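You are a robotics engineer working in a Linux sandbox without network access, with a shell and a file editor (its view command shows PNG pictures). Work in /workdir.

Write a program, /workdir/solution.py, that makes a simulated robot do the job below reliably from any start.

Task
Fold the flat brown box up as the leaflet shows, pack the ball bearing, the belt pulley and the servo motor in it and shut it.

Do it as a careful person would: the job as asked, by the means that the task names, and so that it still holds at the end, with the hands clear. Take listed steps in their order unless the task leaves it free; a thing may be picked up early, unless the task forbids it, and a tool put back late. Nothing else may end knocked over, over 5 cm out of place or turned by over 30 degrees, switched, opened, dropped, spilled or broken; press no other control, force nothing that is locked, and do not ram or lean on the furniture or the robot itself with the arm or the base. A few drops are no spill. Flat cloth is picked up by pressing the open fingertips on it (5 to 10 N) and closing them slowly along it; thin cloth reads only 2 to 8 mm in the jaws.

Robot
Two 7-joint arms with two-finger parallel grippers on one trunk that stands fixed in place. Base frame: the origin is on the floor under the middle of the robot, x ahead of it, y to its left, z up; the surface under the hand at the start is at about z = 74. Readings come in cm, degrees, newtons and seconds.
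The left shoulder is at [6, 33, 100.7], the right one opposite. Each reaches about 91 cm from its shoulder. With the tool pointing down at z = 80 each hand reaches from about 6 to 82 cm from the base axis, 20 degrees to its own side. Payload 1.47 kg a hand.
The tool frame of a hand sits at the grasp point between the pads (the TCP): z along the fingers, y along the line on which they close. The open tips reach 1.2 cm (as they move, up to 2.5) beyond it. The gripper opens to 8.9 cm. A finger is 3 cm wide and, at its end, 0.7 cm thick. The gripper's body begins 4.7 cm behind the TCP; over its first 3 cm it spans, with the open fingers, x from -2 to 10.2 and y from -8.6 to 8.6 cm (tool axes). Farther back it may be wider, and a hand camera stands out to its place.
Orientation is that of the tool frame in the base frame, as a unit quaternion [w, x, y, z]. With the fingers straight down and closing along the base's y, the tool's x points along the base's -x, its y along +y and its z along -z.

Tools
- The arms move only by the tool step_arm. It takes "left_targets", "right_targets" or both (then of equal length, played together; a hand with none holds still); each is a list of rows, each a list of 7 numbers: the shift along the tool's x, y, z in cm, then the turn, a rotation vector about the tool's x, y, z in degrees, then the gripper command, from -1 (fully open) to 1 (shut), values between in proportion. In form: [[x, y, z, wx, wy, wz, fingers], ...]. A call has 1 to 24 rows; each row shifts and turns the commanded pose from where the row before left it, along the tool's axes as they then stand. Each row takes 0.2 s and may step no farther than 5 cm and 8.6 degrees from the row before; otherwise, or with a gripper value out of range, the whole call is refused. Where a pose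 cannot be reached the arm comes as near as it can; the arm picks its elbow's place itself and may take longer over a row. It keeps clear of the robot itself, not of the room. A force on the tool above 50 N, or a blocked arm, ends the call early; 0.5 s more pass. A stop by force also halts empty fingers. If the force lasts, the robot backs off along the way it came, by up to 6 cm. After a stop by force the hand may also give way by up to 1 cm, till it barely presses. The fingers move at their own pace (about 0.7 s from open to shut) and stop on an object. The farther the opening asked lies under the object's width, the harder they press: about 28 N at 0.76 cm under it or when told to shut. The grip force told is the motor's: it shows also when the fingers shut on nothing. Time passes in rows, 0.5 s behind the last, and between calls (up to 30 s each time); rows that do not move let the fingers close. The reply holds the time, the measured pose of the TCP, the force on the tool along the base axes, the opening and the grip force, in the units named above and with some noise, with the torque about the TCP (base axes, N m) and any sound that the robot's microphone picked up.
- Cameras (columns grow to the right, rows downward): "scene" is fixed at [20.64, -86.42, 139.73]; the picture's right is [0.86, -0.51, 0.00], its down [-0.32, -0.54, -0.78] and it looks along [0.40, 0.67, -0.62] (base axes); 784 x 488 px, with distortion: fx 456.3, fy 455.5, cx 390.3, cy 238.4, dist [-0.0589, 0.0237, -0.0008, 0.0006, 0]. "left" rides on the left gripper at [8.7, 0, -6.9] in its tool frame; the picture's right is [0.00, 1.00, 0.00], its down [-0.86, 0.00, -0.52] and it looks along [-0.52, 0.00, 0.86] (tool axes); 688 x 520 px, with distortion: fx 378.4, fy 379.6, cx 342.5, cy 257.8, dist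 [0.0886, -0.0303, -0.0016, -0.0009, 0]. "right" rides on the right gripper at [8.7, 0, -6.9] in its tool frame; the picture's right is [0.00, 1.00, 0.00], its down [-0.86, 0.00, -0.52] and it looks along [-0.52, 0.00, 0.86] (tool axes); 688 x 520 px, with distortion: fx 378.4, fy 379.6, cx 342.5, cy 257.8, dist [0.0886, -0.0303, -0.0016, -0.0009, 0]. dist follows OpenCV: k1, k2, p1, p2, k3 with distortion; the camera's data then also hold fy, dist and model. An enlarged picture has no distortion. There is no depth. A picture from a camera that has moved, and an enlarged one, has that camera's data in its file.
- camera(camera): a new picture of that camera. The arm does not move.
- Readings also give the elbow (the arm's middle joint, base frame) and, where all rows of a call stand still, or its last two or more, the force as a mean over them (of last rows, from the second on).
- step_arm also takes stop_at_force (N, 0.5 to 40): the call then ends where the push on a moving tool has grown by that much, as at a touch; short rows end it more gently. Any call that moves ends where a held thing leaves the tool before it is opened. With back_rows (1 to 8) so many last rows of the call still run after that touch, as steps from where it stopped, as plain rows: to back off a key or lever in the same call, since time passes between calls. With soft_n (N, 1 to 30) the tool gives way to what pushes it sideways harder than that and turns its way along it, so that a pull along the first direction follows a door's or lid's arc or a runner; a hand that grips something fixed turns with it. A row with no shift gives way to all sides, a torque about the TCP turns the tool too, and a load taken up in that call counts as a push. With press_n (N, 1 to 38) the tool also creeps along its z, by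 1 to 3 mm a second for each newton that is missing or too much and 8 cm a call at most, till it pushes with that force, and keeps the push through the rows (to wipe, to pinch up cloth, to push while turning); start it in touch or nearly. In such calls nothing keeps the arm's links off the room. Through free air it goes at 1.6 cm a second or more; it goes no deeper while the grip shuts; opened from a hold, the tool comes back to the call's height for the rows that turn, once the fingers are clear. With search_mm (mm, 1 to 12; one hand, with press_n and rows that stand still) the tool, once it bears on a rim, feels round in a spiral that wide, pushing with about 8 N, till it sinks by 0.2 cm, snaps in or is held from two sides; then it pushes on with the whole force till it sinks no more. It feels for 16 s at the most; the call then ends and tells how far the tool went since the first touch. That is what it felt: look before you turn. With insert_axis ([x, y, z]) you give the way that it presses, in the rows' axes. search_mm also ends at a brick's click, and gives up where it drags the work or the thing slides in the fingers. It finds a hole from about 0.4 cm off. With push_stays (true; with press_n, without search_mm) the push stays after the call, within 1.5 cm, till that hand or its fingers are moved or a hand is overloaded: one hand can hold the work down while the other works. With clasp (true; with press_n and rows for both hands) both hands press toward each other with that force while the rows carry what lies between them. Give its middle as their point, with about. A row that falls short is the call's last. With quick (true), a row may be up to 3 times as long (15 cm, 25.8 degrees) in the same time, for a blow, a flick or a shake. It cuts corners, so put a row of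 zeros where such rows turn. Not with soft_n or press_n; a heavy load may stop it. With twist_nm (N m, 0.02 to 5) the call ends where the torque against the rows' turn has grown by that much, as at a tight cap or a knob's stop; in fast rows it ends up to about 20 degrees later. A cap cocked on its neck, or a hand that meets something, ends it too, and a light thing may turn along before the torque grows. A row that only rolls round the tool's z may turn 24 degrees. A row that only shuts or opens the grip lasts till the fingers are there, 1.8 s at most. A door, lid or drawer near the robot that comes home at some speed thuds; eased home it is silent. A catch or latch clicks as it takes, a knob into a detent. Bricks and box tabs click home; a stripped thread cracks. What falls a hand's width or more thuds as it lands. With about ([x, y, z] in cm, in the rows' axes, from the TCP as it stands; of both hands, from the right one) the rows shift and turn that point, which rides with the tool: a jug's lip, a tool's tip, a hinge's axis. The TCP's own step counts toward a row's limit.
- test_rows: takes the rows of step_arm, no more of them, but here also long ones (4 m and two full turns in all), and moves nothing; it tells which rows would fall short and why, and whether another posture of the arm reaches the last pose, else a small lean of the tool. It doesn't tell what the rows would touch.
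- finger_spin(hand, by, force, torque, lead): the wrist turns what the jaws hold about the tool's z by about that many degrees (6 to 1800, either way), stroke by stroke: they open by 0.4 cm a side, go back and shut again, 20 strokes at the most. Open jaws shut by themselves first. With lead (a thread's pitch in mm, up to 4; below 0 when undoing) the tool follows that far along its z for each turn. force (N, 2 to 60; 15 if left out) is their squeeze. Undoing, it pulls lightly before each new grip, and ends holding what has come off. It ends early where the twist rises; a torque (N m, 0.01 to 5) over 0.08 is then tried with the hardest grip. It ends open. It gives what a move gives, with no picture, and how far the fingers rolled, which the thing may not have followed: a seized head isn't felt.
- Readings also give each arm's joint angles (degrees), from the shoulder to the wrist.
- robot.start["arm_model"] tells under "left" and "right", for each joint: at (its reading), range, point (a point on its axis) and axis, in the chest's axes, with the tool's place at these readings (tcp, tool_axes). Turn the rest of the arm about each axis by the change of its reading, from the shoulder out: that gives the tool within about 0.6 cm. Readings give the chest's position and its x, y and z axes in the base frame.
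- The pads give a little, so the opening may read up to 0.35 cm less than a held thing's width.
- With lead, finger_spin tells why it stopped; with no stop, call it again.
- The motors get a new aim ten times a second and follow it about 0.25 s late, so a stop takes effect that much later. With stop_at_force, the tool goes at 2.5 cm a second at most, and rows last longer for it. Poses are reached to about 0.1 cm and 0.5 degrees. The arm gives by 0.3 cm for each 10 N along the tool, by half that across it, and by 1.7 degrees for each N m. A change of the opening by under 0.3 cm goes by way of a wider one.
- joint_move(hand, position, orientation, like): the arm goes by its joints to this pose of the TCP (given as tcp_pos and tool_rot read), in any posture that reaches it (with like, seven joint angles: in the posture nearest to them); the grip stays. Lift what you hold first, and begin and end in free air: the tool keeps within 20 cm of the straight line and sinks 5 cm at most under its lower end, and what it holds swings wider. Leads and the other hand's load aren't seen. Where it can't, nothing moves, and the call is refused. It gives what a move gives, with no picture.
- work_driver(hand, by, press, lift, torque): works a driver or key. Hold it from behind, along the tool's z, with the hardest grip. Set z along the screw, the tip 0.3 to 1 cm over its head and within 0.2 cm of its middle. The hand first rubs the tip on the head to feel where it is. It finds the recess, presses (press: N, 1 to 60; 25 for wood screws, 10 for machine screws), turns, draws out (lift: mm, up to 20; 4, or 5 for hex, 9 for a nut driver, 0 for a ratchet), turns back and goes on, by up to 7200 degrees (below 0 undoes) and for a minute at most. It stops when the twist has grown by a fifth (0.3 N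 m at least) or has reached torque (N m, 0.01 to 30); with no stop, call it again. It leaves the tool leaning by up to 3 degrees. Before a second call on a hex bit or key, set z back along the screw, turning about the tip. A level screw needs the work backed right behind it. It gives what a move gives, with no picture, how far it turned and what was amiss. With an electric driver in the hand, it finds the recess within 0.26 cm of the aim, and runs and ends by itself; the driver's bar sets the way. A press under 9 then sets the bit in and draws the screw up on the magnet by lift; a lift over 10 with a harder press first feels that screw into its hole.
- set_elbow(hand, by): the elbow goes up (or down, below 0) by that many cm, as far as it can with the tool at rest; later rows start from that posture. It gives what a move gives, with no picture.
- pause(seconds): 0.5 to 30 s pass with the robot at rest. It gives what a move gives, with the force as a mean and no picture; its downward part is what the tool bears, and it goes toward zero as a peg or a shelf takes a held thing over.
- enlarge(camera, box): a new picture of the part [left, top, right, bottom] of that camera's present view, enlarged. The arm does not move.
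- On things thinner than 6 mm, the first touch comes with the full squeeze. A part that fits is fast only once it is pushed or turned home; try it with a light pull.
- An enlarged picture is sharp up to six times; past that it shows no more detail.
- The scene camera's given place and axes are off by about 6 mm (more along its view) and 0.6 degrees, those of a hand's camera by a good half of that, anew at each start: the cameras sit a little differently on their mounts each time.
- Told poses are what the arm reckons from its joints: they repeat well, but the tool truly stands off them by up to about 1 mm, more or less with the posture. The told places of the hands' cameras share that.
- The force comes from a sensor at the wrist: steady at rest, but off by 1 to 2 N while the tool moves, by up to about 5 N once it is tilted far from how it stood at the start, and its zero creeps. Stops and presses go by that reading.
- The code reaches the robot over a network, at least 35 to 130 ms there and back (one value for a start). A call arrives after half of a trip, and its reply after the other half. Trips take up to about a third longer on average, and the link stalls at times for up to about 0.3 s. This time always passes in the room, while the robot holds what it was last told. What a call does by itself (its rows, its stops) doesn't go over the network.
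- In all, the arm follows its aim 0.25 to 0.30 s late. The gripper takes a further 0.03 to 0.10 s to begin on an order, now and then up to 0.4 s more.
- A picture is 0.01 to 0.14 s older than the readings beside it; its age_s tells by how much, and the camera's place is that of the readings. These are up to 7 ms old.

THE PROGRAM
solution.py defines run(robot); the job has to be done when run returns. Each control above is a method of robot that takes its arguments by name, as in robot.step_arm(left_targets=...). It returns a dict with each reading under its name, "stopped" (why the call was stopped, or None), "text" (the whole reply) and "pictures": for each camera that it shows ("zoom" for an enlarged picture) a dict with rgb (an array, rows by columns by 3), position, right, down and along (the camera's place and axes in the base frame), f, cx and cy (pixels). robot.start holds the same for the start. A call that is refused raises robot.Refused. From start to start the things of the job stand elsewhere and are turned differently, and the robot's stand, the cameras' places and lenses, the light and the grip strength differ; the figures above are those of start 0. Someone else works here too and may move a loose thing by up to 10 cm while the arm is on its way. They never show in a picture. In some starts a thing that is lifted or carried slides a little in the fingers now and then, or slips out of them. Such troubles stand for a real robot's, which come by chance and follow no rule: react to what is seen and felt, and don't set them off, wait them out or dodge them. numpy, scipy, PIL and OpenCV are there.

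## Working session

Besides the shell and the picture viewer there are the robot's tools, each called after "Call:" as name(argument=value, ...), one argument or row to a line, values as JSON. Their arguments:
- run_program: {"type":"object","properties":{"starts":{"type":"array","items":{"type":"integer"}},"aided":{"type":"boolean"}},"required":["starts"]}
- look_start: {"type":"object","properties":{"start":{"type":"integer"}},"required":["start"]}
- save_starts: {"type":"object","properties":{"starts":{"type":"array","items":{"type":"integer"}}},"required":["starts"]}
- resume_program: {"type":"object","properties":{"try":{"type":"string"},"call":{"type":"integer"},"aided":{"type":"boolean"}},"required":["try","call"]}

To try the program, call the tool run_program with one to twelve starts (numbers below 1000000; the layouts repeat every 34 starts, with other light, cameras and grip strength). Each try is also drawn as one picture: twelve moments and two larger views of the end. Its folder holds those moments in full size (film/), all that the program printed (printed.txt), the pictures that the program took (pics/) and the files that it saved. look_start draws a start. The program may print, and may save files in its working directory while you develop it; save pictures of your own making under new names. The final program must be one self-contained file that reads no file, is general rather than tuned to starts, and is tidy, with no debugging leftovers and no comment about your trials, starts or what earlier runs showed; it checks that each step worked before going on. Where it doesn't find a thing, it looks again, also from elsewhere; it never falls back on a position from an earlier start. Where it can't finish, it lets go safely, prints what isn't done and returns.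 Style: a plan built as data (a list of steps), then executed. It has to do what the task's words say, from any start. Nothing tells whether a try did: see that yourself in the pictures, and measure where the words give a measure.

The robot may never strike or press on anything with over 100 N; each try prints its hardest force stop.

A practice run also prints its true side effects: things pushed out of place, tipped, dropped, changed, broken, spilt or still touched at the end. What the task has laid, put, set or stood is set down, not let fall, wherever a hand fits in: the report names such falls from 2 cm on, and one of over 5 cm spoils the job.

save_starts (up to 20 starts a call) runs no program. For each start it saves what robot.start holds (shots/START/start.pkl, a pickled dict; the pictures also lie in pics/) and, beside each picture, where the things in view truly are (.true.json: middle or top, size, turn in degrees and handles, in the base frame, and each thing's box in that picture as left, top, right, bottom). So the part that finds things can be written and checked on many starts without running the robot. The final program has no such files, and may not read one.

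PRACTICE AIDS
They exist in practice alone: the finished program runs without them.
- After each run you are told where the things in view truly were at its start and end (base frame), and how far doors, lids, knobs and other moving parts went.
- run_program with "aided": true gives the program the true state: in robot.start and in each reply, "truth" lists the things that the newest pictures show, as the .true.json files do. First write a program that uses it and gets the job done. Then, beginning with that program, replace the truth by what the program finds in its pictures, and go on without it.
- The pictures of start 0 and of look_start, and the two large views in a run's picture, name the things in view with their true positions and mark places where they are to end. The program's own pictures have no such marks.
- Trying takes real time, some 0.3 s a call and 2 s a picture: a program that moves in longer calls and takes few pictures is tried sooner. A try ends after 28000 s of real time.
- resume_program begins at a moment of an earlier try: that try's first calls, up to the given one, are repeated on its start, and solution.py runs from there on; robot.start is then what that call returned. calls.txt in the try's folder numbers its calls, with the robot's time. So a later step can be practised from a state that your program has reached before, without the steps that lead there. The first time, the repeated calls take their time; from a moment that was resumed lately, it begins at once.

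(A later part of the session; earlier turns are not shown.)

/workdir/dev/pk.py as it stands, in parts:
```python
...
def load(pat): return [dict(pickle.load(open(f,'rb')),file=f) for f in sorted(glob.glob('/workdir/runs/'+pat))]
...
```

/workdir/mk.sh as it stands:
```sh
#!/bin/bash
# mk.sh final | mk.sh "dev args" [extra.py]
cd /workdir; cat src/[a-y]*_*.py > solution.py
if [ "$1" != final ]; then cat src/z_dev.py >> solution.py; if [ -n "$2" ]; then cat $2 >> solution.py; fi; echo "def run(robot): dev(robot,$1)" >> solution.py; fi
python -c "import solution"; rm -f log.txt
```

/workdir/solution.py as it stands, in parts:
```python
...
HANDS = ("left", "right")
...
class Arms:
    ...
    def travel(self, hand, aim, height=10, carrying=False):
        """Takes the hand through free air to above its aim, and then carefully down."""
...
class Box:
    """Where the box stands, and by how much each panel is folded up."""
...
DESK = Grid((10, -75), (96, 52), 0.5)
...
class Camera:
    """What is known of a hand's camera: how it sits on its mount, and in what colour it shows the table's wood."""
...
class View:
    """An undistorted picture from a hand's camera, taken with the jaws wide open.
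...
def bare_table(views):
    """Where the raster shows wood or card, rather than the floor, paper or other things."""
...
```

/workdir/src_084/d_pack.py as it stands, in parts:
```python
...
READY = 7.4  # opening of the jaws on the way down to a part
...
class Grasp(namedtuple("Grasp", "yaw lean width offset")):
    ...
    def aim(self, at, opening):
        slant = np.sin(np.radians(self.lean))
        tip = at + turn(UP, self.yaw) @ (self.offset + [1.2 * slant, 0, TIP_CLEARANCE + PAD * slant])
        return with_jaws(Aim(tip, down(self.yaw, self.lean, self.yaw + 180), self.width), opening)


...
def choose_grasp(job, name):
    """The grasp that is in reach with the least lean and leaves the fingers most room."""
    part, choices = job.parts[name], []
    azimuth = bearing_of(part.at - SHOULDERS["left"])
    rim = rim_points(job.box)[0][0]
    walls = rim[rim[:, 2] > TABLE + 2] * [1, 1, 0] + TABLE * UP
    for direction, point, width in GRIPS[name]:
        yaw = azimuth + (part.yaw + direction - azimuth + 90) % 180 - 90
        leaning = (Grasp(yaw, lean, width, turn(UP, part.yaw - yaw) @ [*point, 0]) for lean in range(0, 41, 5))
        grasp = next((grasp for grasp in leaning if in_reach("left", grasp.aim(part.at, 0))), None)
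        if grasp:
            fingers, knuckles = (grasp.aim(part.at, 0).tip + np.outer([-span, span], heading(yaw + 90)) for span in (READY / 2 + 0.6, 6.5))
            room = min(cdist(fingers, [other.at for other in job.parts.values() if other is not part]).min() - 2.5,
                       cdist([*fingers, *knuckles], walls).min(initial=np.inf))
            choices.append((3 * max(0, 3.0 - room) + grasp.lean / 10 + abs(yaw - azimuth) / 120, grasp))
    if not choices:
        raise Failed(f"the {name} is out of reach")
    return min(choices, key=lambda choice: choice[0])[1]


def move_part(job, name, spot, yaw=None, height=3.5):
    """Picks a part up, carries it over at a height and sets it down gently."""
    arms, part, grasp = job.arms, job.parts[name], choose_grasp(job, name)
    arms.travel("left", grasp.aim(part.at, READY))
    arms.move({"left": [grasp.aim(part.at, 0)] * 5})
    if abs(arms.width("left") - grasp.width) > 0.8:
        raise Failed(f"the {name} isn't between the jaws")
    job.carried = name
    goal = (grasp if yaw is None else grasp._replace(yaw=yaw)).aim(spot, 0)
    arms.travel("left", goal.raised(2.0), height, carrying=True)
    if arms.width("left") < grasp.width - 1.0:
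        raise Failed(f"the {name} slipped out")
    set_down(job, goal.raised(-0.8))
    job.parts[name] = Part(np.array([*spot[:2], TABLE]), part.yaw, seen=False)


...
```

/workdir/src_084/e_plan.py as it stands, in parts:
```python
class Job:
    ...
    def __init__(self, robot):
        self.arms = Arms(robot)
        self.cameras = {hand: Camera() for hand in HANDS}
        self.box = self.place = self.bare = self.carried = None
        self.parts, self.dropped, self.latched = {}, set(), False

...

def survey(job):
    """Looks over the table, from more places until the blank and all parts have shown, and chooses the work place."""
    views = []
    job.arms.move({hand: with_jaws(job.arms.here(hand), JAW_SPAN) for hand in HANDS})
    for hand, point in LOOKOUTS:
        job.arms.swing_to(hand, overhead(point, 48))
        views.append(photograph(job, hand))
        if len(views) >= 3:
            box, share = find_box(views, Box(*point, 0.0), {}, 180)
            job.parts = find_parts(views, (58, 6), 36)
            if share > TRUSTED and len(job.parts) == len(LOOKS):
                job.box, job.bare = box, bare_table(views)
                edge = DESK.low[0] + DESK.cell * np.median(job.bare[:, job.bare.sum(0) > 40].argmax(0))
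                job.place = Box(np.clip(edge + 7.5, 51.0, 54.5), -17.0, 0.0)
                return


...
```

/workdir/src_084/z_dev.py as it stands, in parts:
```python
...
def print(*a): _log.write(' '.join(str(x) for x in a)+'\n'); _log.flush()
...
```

View /workdir/runs/084_start129/film.png

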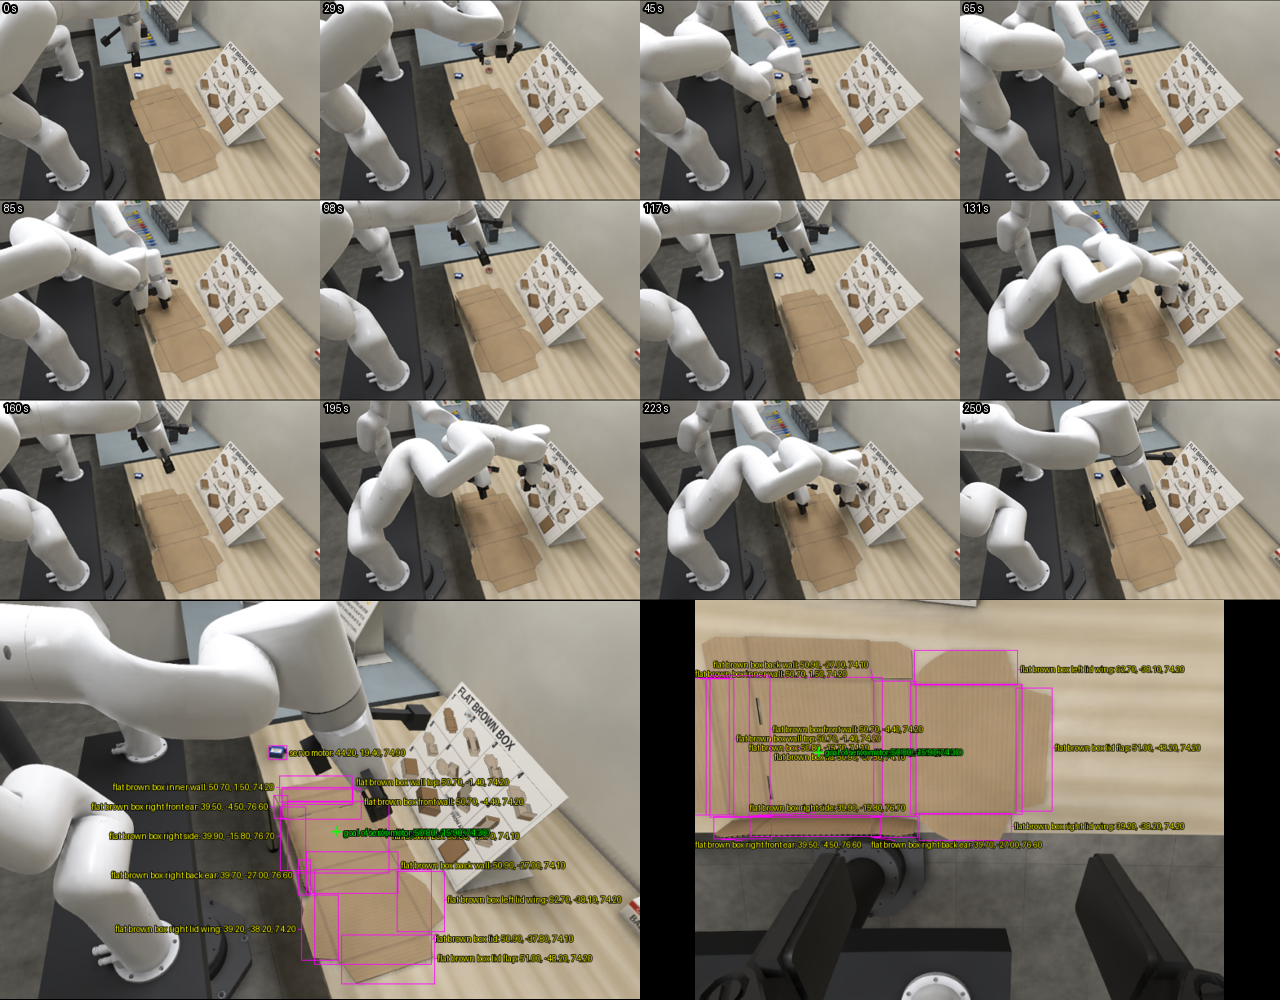

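```bash
cd /workdir && sed -n '60,66p' runs/084_start129/calls.txt; sed -n '/== 6/,/== 7/p' runs/084_start131/log.txt | sed 's/  */ /g' | cut -c1-120 | head -12; grep -n "^see 3" runs/084_start129/log.txt | tail -1
```

```text
60 135.2 s step_arm
61 137.7 s step_arm
62 139.8 s step_arm
63 141.0 s step_arm
64 142.3 s step_arm
65 146.0 s step_arm
66 150.8 s step_arm
== 6 fold up the far side 113.8
 55 mv R[17.72 -0.22 10.07] box[0.1 -0.0 0.1]0/0 
 56 touch R[17.77 0.14 2.85] 
 57 mv L[-1.32 2.61 9.76] 
 58 touch L[-1.52 2.52 1.21] 
 59 touch L[-1.55 2.48 0.43] Sn=75
 60 press L[-1.54 2.47 0.28]F[-6.5 0.9 28.1] 
 61 mv R[17.89 -0.01 2.91] 
 62 touch R[17.66 0.03 0.65] 
 63 touch R[17.80 0.02 -0.02] 
 64 mv R[17.69 0.04 0.07] 
 65 touch R[17.07 -0.03 0.15]F[1.7 -0.5 0.5] Sf=1
15:see 3 1.00 d[-0.12  0.02]  0.22 LID=3/0 [-0.26 0.16 -0.09 0.04 -0.14 0.01]
```

```bash
cd /workdir && python - <<'EOF'
import glob,json,pickle,numpy as np,re
rows={}
for f in glob.glob('shots/*/pics/*.true.json')+glob.glob('shots/*/*.true.json'):
    s=int(f.split('/')[1]); t=json.load(open(f))
    t=t.get('things',t) if isinstance(t,dict) else t
    for x in t:
        if 'leaflet' in x['name']: rows[s%34]=x
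        if x['name']=='flat brown box': rows.setdefault(('b',s%34),x)
print({k:v for k,v in rows[27].items() if k!='box'} if 27 in rows else None)
for k in range(34):
    if k in rows: print(k,[round(v,1) for v in rows[k]['centre']],rows[k]['yaw'],end=' | ')
print()
for f in sorted(glob.glob('runs/084_start129/*.pkl')):
    p=pickle.load(open(f,'rb'))
    for n,x in p['truth'].items():
        if 'leaflet' in n and any('leaflet' in q for q in p['fresh']): print(f[-16:],x['centre'],x['yaw'])
EOF
```

```text
None

/01_s0_right.pkl [81.5, -19.0, 87.3] -95.0
9/02_s0_left.pkl [81.5, -19.0, 87.3] -95.0
9/03_s0_left.pkl [81.5, -19.0, 87.3] -95.0
/05_s1_right.pkl [81.5, -19.0, 87.3] -95.0
/06_s1_right.pkl [81.5, -19.0, 87.3] -95.0
```

```bash
cd /workdir && python - <<'EOF'
import glob,pickle,numpy as np,re
rows={}
for d in sorted(glob.glob('runs/07[4-9]*')+glob.glob('runs/08*')):
    s=int(d.split('start')[1]); fs=sorted(glob.glob(d+'/0[1-6]*.pkl'))
    if not fs: continue
    p=pickle.load(open(fs[-1],'rb'))
    m=re.search(r'place \[(\S+)',open(d+'/log.txt').read())
    for n,x in p['truth'].items():
        if 'leaflet' in n and m: rows[s%34]=(x,m[1])
print({k:v for k,v in rows[27][0].items()})
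for k in sorted(rows,key=lambda k: rows[k][0]['centre'][0]-float(rows[k][1])): print(k,rows[k][0]['centre'][:2],rows[k][0]['yaw'],rows[k][1],end=' | ')
print([k for k in range(34) if k not in rows])
from PIL import Image
ims=[Image.fromarray(pickle.load(open(f,'rb'))['rgb']) for f in sorted(glob.glob('runs/084_start129/0[1-3]*.pkl'))]
W=Image.new('RGB',(688*3,520))
for i,im in enumerate(ims): W.paste(im,(688*i,0))
W.resize((1548,390)).save('v_129.png')
EOF
```

```text
{'name': 'box leaflet', 'centre': [81.5, -19.0, 87.3], 'size': [42.0, 19.3, 26.5], 'yaw': -95.0, 'tilt': 0, 'foot_top_z': [74.0, 100.5]}
27 [81.5, -19.0] -95.0 51.0 | 20 [84.4, -11.1] -94.0 51.0 | 5 [86.0, -17.1] -94.0 51.0 | 19 [86.2, -21.9] -96.0 51.0 | 23 [87.1, -21.5] -104.0 51.0 | 1 [87.4, -17.0] -94.0 51.0 | 18 [87.4, -1.5] -87.0 51.0 | 3 [87.9, -6.7] -90.0 51.0 | 8 [88.1, -11.0] -75.0 51.0 | 28 [88.1, -13.1] -105.0 51.0 | 22 [88.4, -1.2] -102.0 51.0 | 25 [89.3, -3.9] -95.0 51.0 | 29 [90.4, -10.0] -97.0 51.0 | 10 [90.9, -5.2] -97.0 51.0 | 33 [92.1, -11.5] -93.0 51.0 | 2 [92.6, -10.2] -89.0 51.0 | [0, 4, 6, 7, 9, 11, 12, 13, 14, 15, 16, 17, 21, 24, 26, 30, 31, 32]
```

View /workdir/v_129.png

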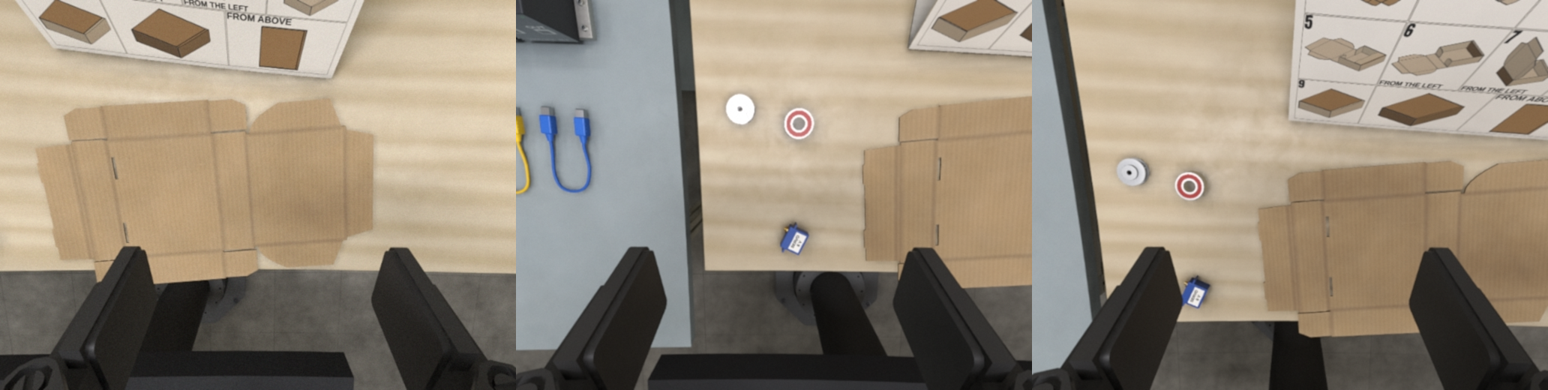

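```bash
cd /workdir && python - <<'EOF'
def sub(p,a,b,n=1):
    s=open(p).read(); assert s.count(a)==n,(p,a,s.count(a)); open(p,'w').write(s.replace(a,b))
sub('src/e_plan.py','''                edge = DESK.low[0] + DESK.cell * np.median(job.bare[:, job.bare.sum(0) > 40].argmax(0))
                job.place = Box(np.clip(edge + 7.5, 51.0, 54.5), -17.0, 0.0)
''','''                job.place = work_place(job.bare)
''')
sub('src/e_plan.py','''def survey(job):''','''def work_place(bare):
    """Where to fold: in easy reach, well on the table, and with room for a hand and its camera before whatever stands behind."""
    x, y = DESK.points[:, 0, 0], DESK.points[0, :, 1]
    edge = np.median(x[bare[:, bare.sum(0) > 40].argmax(0)])
    behind = np.median(x[::-1][bare[::-1, abs(y + 21) < 9].argmax(0)])
    return Box(np.clip(max(edge + 7.5, min(51.0, behind - 24)), 46.0, 54.5), -17.0, 0.0)


def survey(job):''')
sub('src/e_plan.py','self.parts, self.dropped, self.latched = {}, set(), False','self.parts, self.dropped, self.barred, self.latched = {}, set(), [], False')
sub('src/d_pack.py','''    arms.travel("left", grasp.aim(part.at, READY))
''','''    job.barred.append(grasp.yaw)  # stays barred if the hand meets something on its way
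    arms.travel("left", grasp.aim(part.at, READY))
    job.barred.clear()
''')
sub('src/d_pack.py','''            choices.append((3 * max(0, 3.0 - room) + grasp.lean / 10 + abs(yaw - azimuth) / 120, grasp))
''','''            barred = any(abs(yaw - other) < 50 for other in job.barred)
            choices.append((3 * max(barred, 3.0 - room) + grasp.lean / 10 + abs(yaw - azimuth) / 120, grasp))
''')
EOF
./mk.sh final; python - <<'EOF'
import glob,pickle,numpy as np,re
from solution import *
seen={}
for d in sorted(glob.glob('runs/07[4-9]*')+glob.glob('runs/08*')):
    s=int(d.split('start')[1]); fs=sorted(glob.glob(d+'/*_s0_*.pkl'))
    if len(fs)<3: continue
    cams={h:Camera() for h in HANDS}; ps=[pickle.load(open(f,'rb')) for f in fs]
    bare=bare_table([View(p,cams[p['hand']]) for p in ps])
    x, y = DESK.points[:, 0, 0], DESK.points[0, :, 1]
    edge = np.median(x[bare[:, bare.sum(0) > 40].argmax(0)]); behind = np.median(x[::-1][bare[::-1, abs(y + 21) < 9].argmax(0)])
    seen[s%34]=f'{s%34}: {edge:.0f} {behind:.1f} {work_place(bare).origin[0]:.1f}'
print(' | '.join(seen[k] for k in sorted(seen)))
EOF
```

```text
0: 44 89.5 51.0 | 1: 38 77.5 51.0 | 2: 33 82.5 51.0 | 3: 32 78.0 51.0 | 4: 38 78.5 51.0 | 5: 34 76.0 51.0 | 6: 44 89.0 51.0 | 7: 43 90.0 51.0 | 8: 32 80.5 51.0 | 9: 38 81.0 51.0 | 10: 32 79.5 51.0 | 11: 38 84.5 51.0 | 12: 43 90.5 51.0 | 14: 48 90.0 54.5 | 15: 33 80.0 51.0 | 16: 44 86.0 51.0 | 17: 42 84.0 51.0 | 18: 33 78.5 51.0 | 19: 34 76.0 51.0 | 20: 33 74.0 50.0 | 21: 48 88.5 54.5 | 22: 33 76.0 51.0 | 23: 34 76.5 51.0 | 24: 38 82.5 51.0 | 25: 38 78.5 51.0 | 26: 43 85.5 51.0 | 27: 38 71.5 47.5 | 28: 34 76.0 51.0 | 29: 33 79.0 51.0 | 30: 38 80.5 51.0 | 31: 44 86.0 51.0 | 32: 38 85.0 51.0 | 33: 33 81.0 51.0
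```

```bash
cd /workdir && for s in 102 134 131; do echo "-- $s"; sed -n '/== 15/,$p' runs/084_start$s/log.txt | sed 's/  */ /g' | cut -c1-150 | grep -v " jm \|^see\|END\|^The" | tail -n +6 | head -17; done; grep -c "heard" runs/084*/log.txt | tr '\n' ' '
```

```text
-- 102
408 mv R[0.01 -34.91 17.97] 
409 touch R[-0.06 -34.78 3.84] 
410 mv R[0.01 -4.14 14.66]F[0.1 -1.2 1.9] BW=90 LID=30
411 mv R[-0.01 -3.28 9.94]F[0.8 -0.9 2.3] Ebn=90 LID=51
412 press L[-0.04 8.92 5.46]F[-0.1 0.9 5.9] 
413 mv L[-0.20 9.01 8.03] 
414 mv L[0.04 14.51 8.55] Ebf=90
415 mv R[0.01 -2.55 8.87]F[-0.1 -2.1 2.6] box[0.0 0.1 0.1]-0/0 LID=62
416 mv L[-0.02 8.73 6.24]F[-0.4 2.9 0.4] R[0.03 -2.67 8.90]F[-1.1 -2.2 4.9] LID=63 FL=101
417 mv L[0.02 9.10 6.04]F[-0.6 6.8 0.2] R[0.15 -2.21 7.39]F[-3.1 -4.6 14.0] LID=79
418 mv L[-0.07 10.45 11.02] R[0.10 -2.07 6.86]F[1.2 -2.0 3.7] LID=84 FL=94
419 mv R[0.06 -2.01 16.75] BW=87 LID=88 FL=91
420 mv R[0.01 -21.99 15.96] 
421 mv L[0.01 5.49 11.03] 
422 touch L[0.03 5.52 5.40]F[-0.9 1.1 2.6] LID=93 FL=87
423 mv L[0.03 5.49 13.30] 
424 mv L[-0.04 5.52 24.31] w8.88 BW=88
-- 134
387 mv R[-0.03 -34.94 17.94] 
388 touch R[0.02 -34.82 3.93] 
389 mv R[0.02 -4.07 14.58]F[0.6 -0.9 1.7] BW=90 LID=30
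390 mv R[0.06 -3.24 9.80]F[-0.1 -1.4 1.7] Ebf=90 LID=52
391 press L[0.01 8.95 5.49]F[0.7 0.7 6.4] 
392 mv L[-0.10 9.02 8.11] 
393 mv L[0.05 14.47 8.56] Ebn=90
394 mv R[0.11 -2.57 8.80]F[-0.1 -0.9 2.5] LID=63
395 mv L[-0.02 8.73 6.24]F[1.1 2.4 0.8] FL=102
396 mv L[-0.03 9.14 6.02]F[0.1 7.4 0.7] R[0.28 -2.14 7.28]F[-1.8 -4.1 11.0] box[-0.0 0.1 0.1]1/0 LID=80 FL=100
397 mv L[-0.05 10.48 10.95] R[0.24 -2.02 6.86]F[1.4 -1.0 3.1] LID=84 FL=94
398 mv R[0.10 -1.88 16.68] BW=87 LID=88 FL=91
399 mv R[0.08 -22.01 16.10] 
400 mv L[-0.02 5.48 10.94] 
401 touch L[-0.01 5.47 5.41]F[0.2 0.3 2.2] LID=93 Wf=91 Wn=92 FL=87
402 mv L[-0.06 5.51 13.28] 
403 mv L[-0.00 5.43 24.34] w8.87 BW=88
-- 131
351 mv R[0.04 -34.84 17.99] 
352 touch R[-0.07 -34.93 3.85] 
353 mv R[-0.05 -4.13 14.93] BW=90 LID=29 FL=55
354 mv R[-0.08 -3.29 10.15]F[0.5 -1.5 0.8] Ebn=90 LID=50
355 press L[-0.01 9.02 5.47]F[0.7 0.5 6.5] 
356 mv L[-0.18 9.06 8.09] 
357 mv L[-0.01 14.51 8.51] Ebf=90
358 mv R[-0.04 -2.51 9.11]F[0.2 -1.4 2.1] LID=61
359 mv L[0.01 8.73 6.24]F[-0.2 2.8 0.3] R[-0.08 -2.55 9.22]F[-1.5 -2.8 5.0] LID=60 FL=100
360 mv R[-0.00 -1.95 7.55]F[-3.1 -3.6 10.1] LID=78 FL=102
361 mv L[-0.03 10.59 10.97] R[0.02 -1.90 7.26]F[0.1 -1.4 3.7] LID=81 FL=96
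362 mv R[-0.04 -1.86 17.03] LID=82
363 mv R[-0.03 -21.98 16.04] 
364 mv L[0.03 5.53 10.98] 
365 touch L[0.03 5.52 5.40]F[-0.0 0.2 2.1] WT=81 LID=91 FL=90
366 mv L[-0.07 5.51 13.30] FL=89
367 mv L[0.01 5.50 24.25] w8.88 
runs/084_start102/log.txt:1 runs/084_start104/log.txt:1 runs/084_start107/log.txt:1 runs/084_start129/log.txt:0 runs/084_start130/log.txt:1 runs/084_start131/log.txt:1 runs/084_start132/log.txt:1 runs/084_start133/log.txt:1 runs/084_start134/log.txt:1 runs/084_start135/log.txt:1 runs/084_start146/log.txt:1 
```

```bash
cd /workdir && grep -H "\(bearing\|pulley\|motor\)\[[^]]*\]/" runs/07[4-9]*/log.txt runs/08[04]*/log.txt | grep -v "/[0-9]*N" | sed 's/  */ /g; s/runs.//; s/log.txt//' | cut -c1-110 | head -30; ./mk.sh final; awk 'length>120' solution.py | wc -l; python -m pyflakes solution.py 2>&1 | head
```

```text
077_start117/: 19 touch L[-4.65 35.54 0.96] w7.41 bearing[43.3 -4.1 74.9]/0
080_start116/: 19 touch L[7.85 29.64 0.94] w7.38 motor[78.3 7.8 74.9]/0
080_start119/:325 touch L[5.28 24.23 0.95] w7.41 bearing[60.4 24.1 74.9]/0
080_start121/: 22 touch L[-4.82 26.23 2.41] motor[54.7 15.5 74.9]/0 STOP stopped in row 1 (left hand): the hel
080_start126/: 19 touch L[-18.62 28.57 0.95] w7.39 pulley[44.7 -1.5 74.9]/0
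084_start102/: 21 mv L[-21.28 30.87 3.59] w3.48 bearing[55.4 13.6 74.9]/0
084_start104/:352 touch L[12.03 29.11 1.01] w7.40 motor[72.8 25.0 74.9]/0
084_start130/:337 touch L[2.85 24.63 0.92] w7.42 pulley[47.4 11.7 74.9]/0
54
python3.13: No module named pyflakes
```

```bash
cd /workdir; ls; cat mk.sh; wc -l src/*.py solution.py; cat src/a_motion.py
```

```text
dev
final_079.py
geo.py
lg
mk.sh
pics
runs
shots
sm
solution.py
src
src_049
src_062
src_067
src_077
src_084
start0
summ.py
v
v_129.png
#!/bin/bash
# mk.sh final | mk.sh "dev args" [extra.py]
cd /workdir; cat src/[a-y]*_*.py > solution.py
if [ "$1" != final ]; then cat src/z_dev.py >> solution.py; if [ -n "$2" ]; then cat $2 >> solution.py; fi; echo "def run(robot): dev(robot,$1)" >> solution.py; fi
python -c "import solution"; rm -f log.txt
   240 src/a_motion.py
   317 src/b_sight.py
   400 src/c_fold.py
   132 src/d_pack.py
   204 src/e_plan.py
   103 src/z_dev.py
  1293 solution.py
  2689 total
import re
from collections import namedtuple
from contextlib import suppress
from functools import partial

import cv2
import numpy as np
from scipy.spatial.distance import cdist
from scipy.spatial.transform import Rotation

HANDS = ("left", "right")
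SHOULDERS = {"left": np.array([6.0, 33.0, 100.7]), "right": np.array([6.0, -33.0, 100.7])}
TABLE = 74.0
JAW_SPAN = 8.9
PAD = 1.5  # half a finger's width
REACH = 69.5  # level distance from a shoulder at which the wrist still moves freely
GIVE = 0.038  # cm that a hand strays outward for each newton it presses down
UP = np.array([0.0, 0.0, 1.0])


class Failed(Exception):
    """A step could not be done."""


def turn(axis, degrees):
    """Rotation matrix for a turn about an axis."""
    axis = np.asarray(axis, float)
    return cv2.Rodrigues(np.radians(degrees) * axis / np.linalg.norm(axis))[0]


def heading(degrees):
    """Level unit vector."""
    return np.array([np.cos(np.radians(degrees)), np.sin(np.radians(degrees)), 0.0])


def down(yaw=0.0, lean=0.0, toward=0.0):
    """Tool pointing down, its camera toward `yaw`, its wrist leaning by `lean` toward `toward`."""
    return turn(heading(toward + 90), lean) @ turn(UP, yaw) @ np.diag([1.0, -1.0, -1.0])


def finger_length(opening):
    """How far the fingertips stand out beyond the TCP."""
    return np.sqrt(5.5 ** 2 - (opening / 2 - 0.85) ** 2) - 3.0


def outward(hand, aim):
    """Level direction from a hand's shoulder to an aim."""
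    way = (aim.tcp - SHOULDERS[hand]) * [1, 1, 0]
    return way / np.linalg.norm(way)


def bearing_of(vector):
    return np.degrees(np.arctan2(vector[1], vector[0]))


def wrist_bend(hand, aim):
    """How far the wrist is turned from having the camera on the side away from the shoulder."""
    return (bearing_of(aim.rot[:, 0]) - bearing_of(outward(hand, aim)) + 180) % 360 - 180


def wrist_turn(hand, aim):
    """The tool's yaw, counted so that the wrist never has to turn the camera through the direction of its shoulder."""
    return bearing_of(outward(hand, aim)) + wrist_bend(hand, aim)


def arm_line(hand, aim):
    """Points along an arm as seen from above, from its shoulder to its wrist."""
    return np.linspace(SHOULDERS[hand], aim.tip - 27 * aim.rot[:, 2], 30)[:, :2]


def in_reach(hand, aim):
    line = arm_line(hand, aim)
    return np.linalg.norm(line[-1] - line[0]) <= REACH


def arm_gap(aims):
    """How near the two arms come to each other, as seen from above."""
    left, right = (arm_line(hand, aims[hand]) for hand in HANDS)
    return np.linalg.norm(left[:, None] - right, axis=-1).min()


class Aim:
    """A pose of a hand, given by the point between its fingertips, and the opening of its jaws."""

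    def __init__(self, tip, rot, opening=0.0):
        self.tip, self.rot, self.opening = np.asarray(tip, float), rot, opening
        self.tcp = self.tip - finger_length(opening) * rot[:, 2]

    @classmethod
    def at_tcp(cls, tcp, rot, opening):
        return cls(tcp + finger_length(opening) * rot[:, 2], rot, opening)

    def shifted(self, by):
        return Aim(self.tip + by, self.rot, self.opening)

    def raised(self, by):
        return self.shifted(by * UP)

    def opened(self, opening):
        return Aim(self.tip, self.rot, opening)


class Arms:
    """Moves the hands along paths of aims and keeps track of what they were last told."""

    def __init__(self, robot):
        self.robot, self.reply = robot, robot.start
        self.told, self.opening, self.strain, self.clicks = {}, {}, {}, 0
        for hand in HANDS:
            self.told[hand] = self.pose(hand)
            self.opening[hand] = self.width(hand) if self.width(hand) > 0.4 else 0.0

    def pose(self, hand):
        w, x, y, z = self.reply[hand + "_tool_rot"]
        return np.array(self.reply[hand + "_tcp_pos"], float), Rotation.from_quat([x, y, z, w]).as_matrix()

    def width(self, hand):
        return self.reply[hand + "_width"]

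    def force(self, hand):
        return np.array(self.reply.get(hand + "_mean force", self.reply[hand + "_wrist_force"]), float)

    def here(self, hand):
        """Where the hand is, as an aim."""
        return Aim.at_tcp(*self.pose(hand), self.opening[hand])

    def call(self, control, **arguments):
        self.reply = getattr(self.robot, control)(**arguments)
        self.clicks += sum(line.count("click") for line in self.reply["text"].splitlines() if line.startswith("heard"))
        return self.reply

    def divide(self, paths, step, swing):
        """Cuts the paths into equally many aims, each within a row's reach of the one before."""
        stops = {hand: [] for hand in paths}
        last = {hand: self.told[hand] for hand in paths}
        for index in range(max(map(len, paths.values()))):
            aims = {hand: path[min(index, len(path) - 1)] for hand, path in paths.items()}
            shifts = {hand: aim.tcp - last[hand][0] for hand, aim in aims.items()}
            turns = {hand: Rotation.from_matrix(last[hand][1].T @ aim.rot).as_rotvec() for hand, aim in aims.items()}
            count = int(np.ceil(max(max(np.linalg.norm(shifts[hand]) / step, np.degrees(np.linalg.norm(turns[hand])) / swing)
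                                    for hand in aims) - 1e-6)) or 1
            for hand, aim in aims.items():
                for share in np.linspace(0, 1, count + 1)[1:]:
                    rot = last[hand][1] @ Rotation.from_rotvec(share * turns[hand]).as_matrix()
                    stops[hand].append(Aim.at_tcp(last[hand][0] + share * shifts[hand], rot, aim.opening))
                last[hand] = aim.tcp, aim.rot
        return stops

    def rows(self, hand, aims):
        rows, (tcp, rot) = [], self.told[hand]
        for aim in aims:
            spin = Rotation.from_matrix(rot.T @ aim.rot).as_rotvec(degrees=True)
            rows.append([float(value) for value in (*(rot.T @ (aim.tcp - tcp)), *spin, 1 - 2 * aim.opening / JAW_SPAN)])
            tcp, rot = aim.tcp, aim.rot
        return rows

    def move(self, paths, step=4.0, swing=8.0, free=False, carrying=False, **options):
        """Plays one path a hand, together. Returns the stop by touch, if one was asked for and came."""
        paths = {hand: path if isinstance(path, list) else [path] for hand, path in paths.items()}
        self.strain = {hand: strain for hand, strain in self.strain.items() if hand not in paths}
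        while all(paths.values()):
            paths = self.divide(paths, step, swing)
            done = min(24, *map(len, paths.values()))
            reply = self.call("step_arm", **{hand + "_targets": self.rows(hand, path[:done]) for hand, path in paths.items()},
                              **options)
            stopped = reply["stopped"]
            if any(float(short) > 0.6 for short in re.findall(r"short by ([\d.]+) cm", reply["text"])):
                self.told = {hand: self.pose(hand) for hand in HANDS}
                raise Failed("a hand can't reach where it should")
            emptied = re.search(r"row (\d+).*left the tool", stopped or "")
            if emptied:
                done = min(done, int(emptied.group(1)))
            for hand, path in paths.items():
                adrift = stopped or "out of reach" in reply["text"] or "press_n" in options or (free and done == len(path))
                self.opening[hand] = path[done - 1].opening
                self.told[hand] = self.pose(hand) if adrift else (path[done - 1].tcp, path[done - 1].rot)
            if stopped and not emptied and "stop_at_force" in options and "limit" not in stopped:
                return stopped
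            if stopped and (carrying or not emptied):
                self.told = {hand: self.pose(hand) for hand in HANDS}
                raise Failed(stopped)
            paths = {hand: path[done:] for hand, path in paths.items()}
        return None

    def swing_to(self, hand, aim):
        """Goes through free air by the joints, into a posture with the elbow up; by rows where the joints find no way."""
        side, azimuth = 1 if hand == "left" else -1, bearing_of(outward(hand, aim))
        like = [-side * azimuth, 10, 0, 110, 0, 60, side * wrist_bend(hand, aim)]
        x, y, z, w = Rotation.from_matrix(aim.rot).as_quat()
        try:
            self.call("joint_move", hand=hand, position=[float(value) for value in aim.tcp],
                      orientation=[float(w), float(x), float(y), float(z)], like=[float(value) for value in like])
            self.told[hand] = self.pose(hand)
        except self.robot.Refused:
            self.travel(hand, aim)

    def touch(self, hand, aim, force=3.0, step=0.15):
        """Creeps toward the aim. Returns where the hand met something, or None."""
        stopped = self.move({hand: aim}, step=step, stop_at_force=force)
        return self.here(hand) if stopped else None

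    def press(self, hand, force, pull=(0, 0, 0), tries=3):
        """From a touch, presses straight down until the hand is next moved, straining sideways by `pull` cm."""
        aim = Aim.at_tcp(*self.told[hand], self.opening[hand])
        strain = pull - GIVE * force * outward(hand, aim)
        try:
            self.move({hand: [aim.shifted(strain - self.strain.get(hand, 0))] * 4}, step=0.25, press_n=force, push_stays=True,
                      insert_axis=[float(value) for value in aim.rot.T @ -UP])
            self.strain[hand] = strain
        except Failed as trouble:
            if tries == 1 or "blocked" not in str(trouble):
                raise
            self.press(hand, 0.9 * force, 0.7 * np.asarray(pull), tries - 1)

    def rise(self, hand, by, step=2.5):
        """Lifts the hand straight up into free air, easing off first if it presses."""
        if hand in self.strain:
            self.press(hand, 6)
        self.told[hand] = self.pose(hand)
        self.move({hand: self.here(hand).raised(by)}, step=step, free=True)

    def route(self, hand, aim, height):
        """A path at a safe height to above the aim, the wrist turning the way that its joint allows."""
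        start = self.here(hand)
        twist = wrist_turn(hand, aim) - wrist_turn(hand, start)
        tilt = Rotation.from_matrix(turn(UP, -twist) @ aim.rot @ start.rot.T).as_rotvec()
        first, last = (end.raised(max(0.0, TABLE + height - end.tip[2])) for end in (start, aim))
        count = int(max(abs(twist) / 40, 1)) + 1
        return [Aim(first.tip + share * (last.tip - first.tip),
                    turn(UP, share * twist) @ Rotation.from_rotvec(share * tilt).as_matrix() @ start.rot, aim.opening)
                for share in np.linspace(0, 1, count + 1)]

    def travel(self, hand, aim, height=10, carrying=False):
        """Takes the hand through free air to above its aim, and then carefully down."""
        self.told[hand] = self.pose(hand)
        path = self.route(hand, aim, height)
        self.move({hand: path}, free=True, carrying=carrying)
        lower = path[-1].tip[2] > aim.tip[2] + 0.01
        if lower and self.move({hand: aim}, step=2.0, free=True, carrying=carrying, stop_at_force=8):
            raise Failed(f"the {hand} hand met something on its way down")
```

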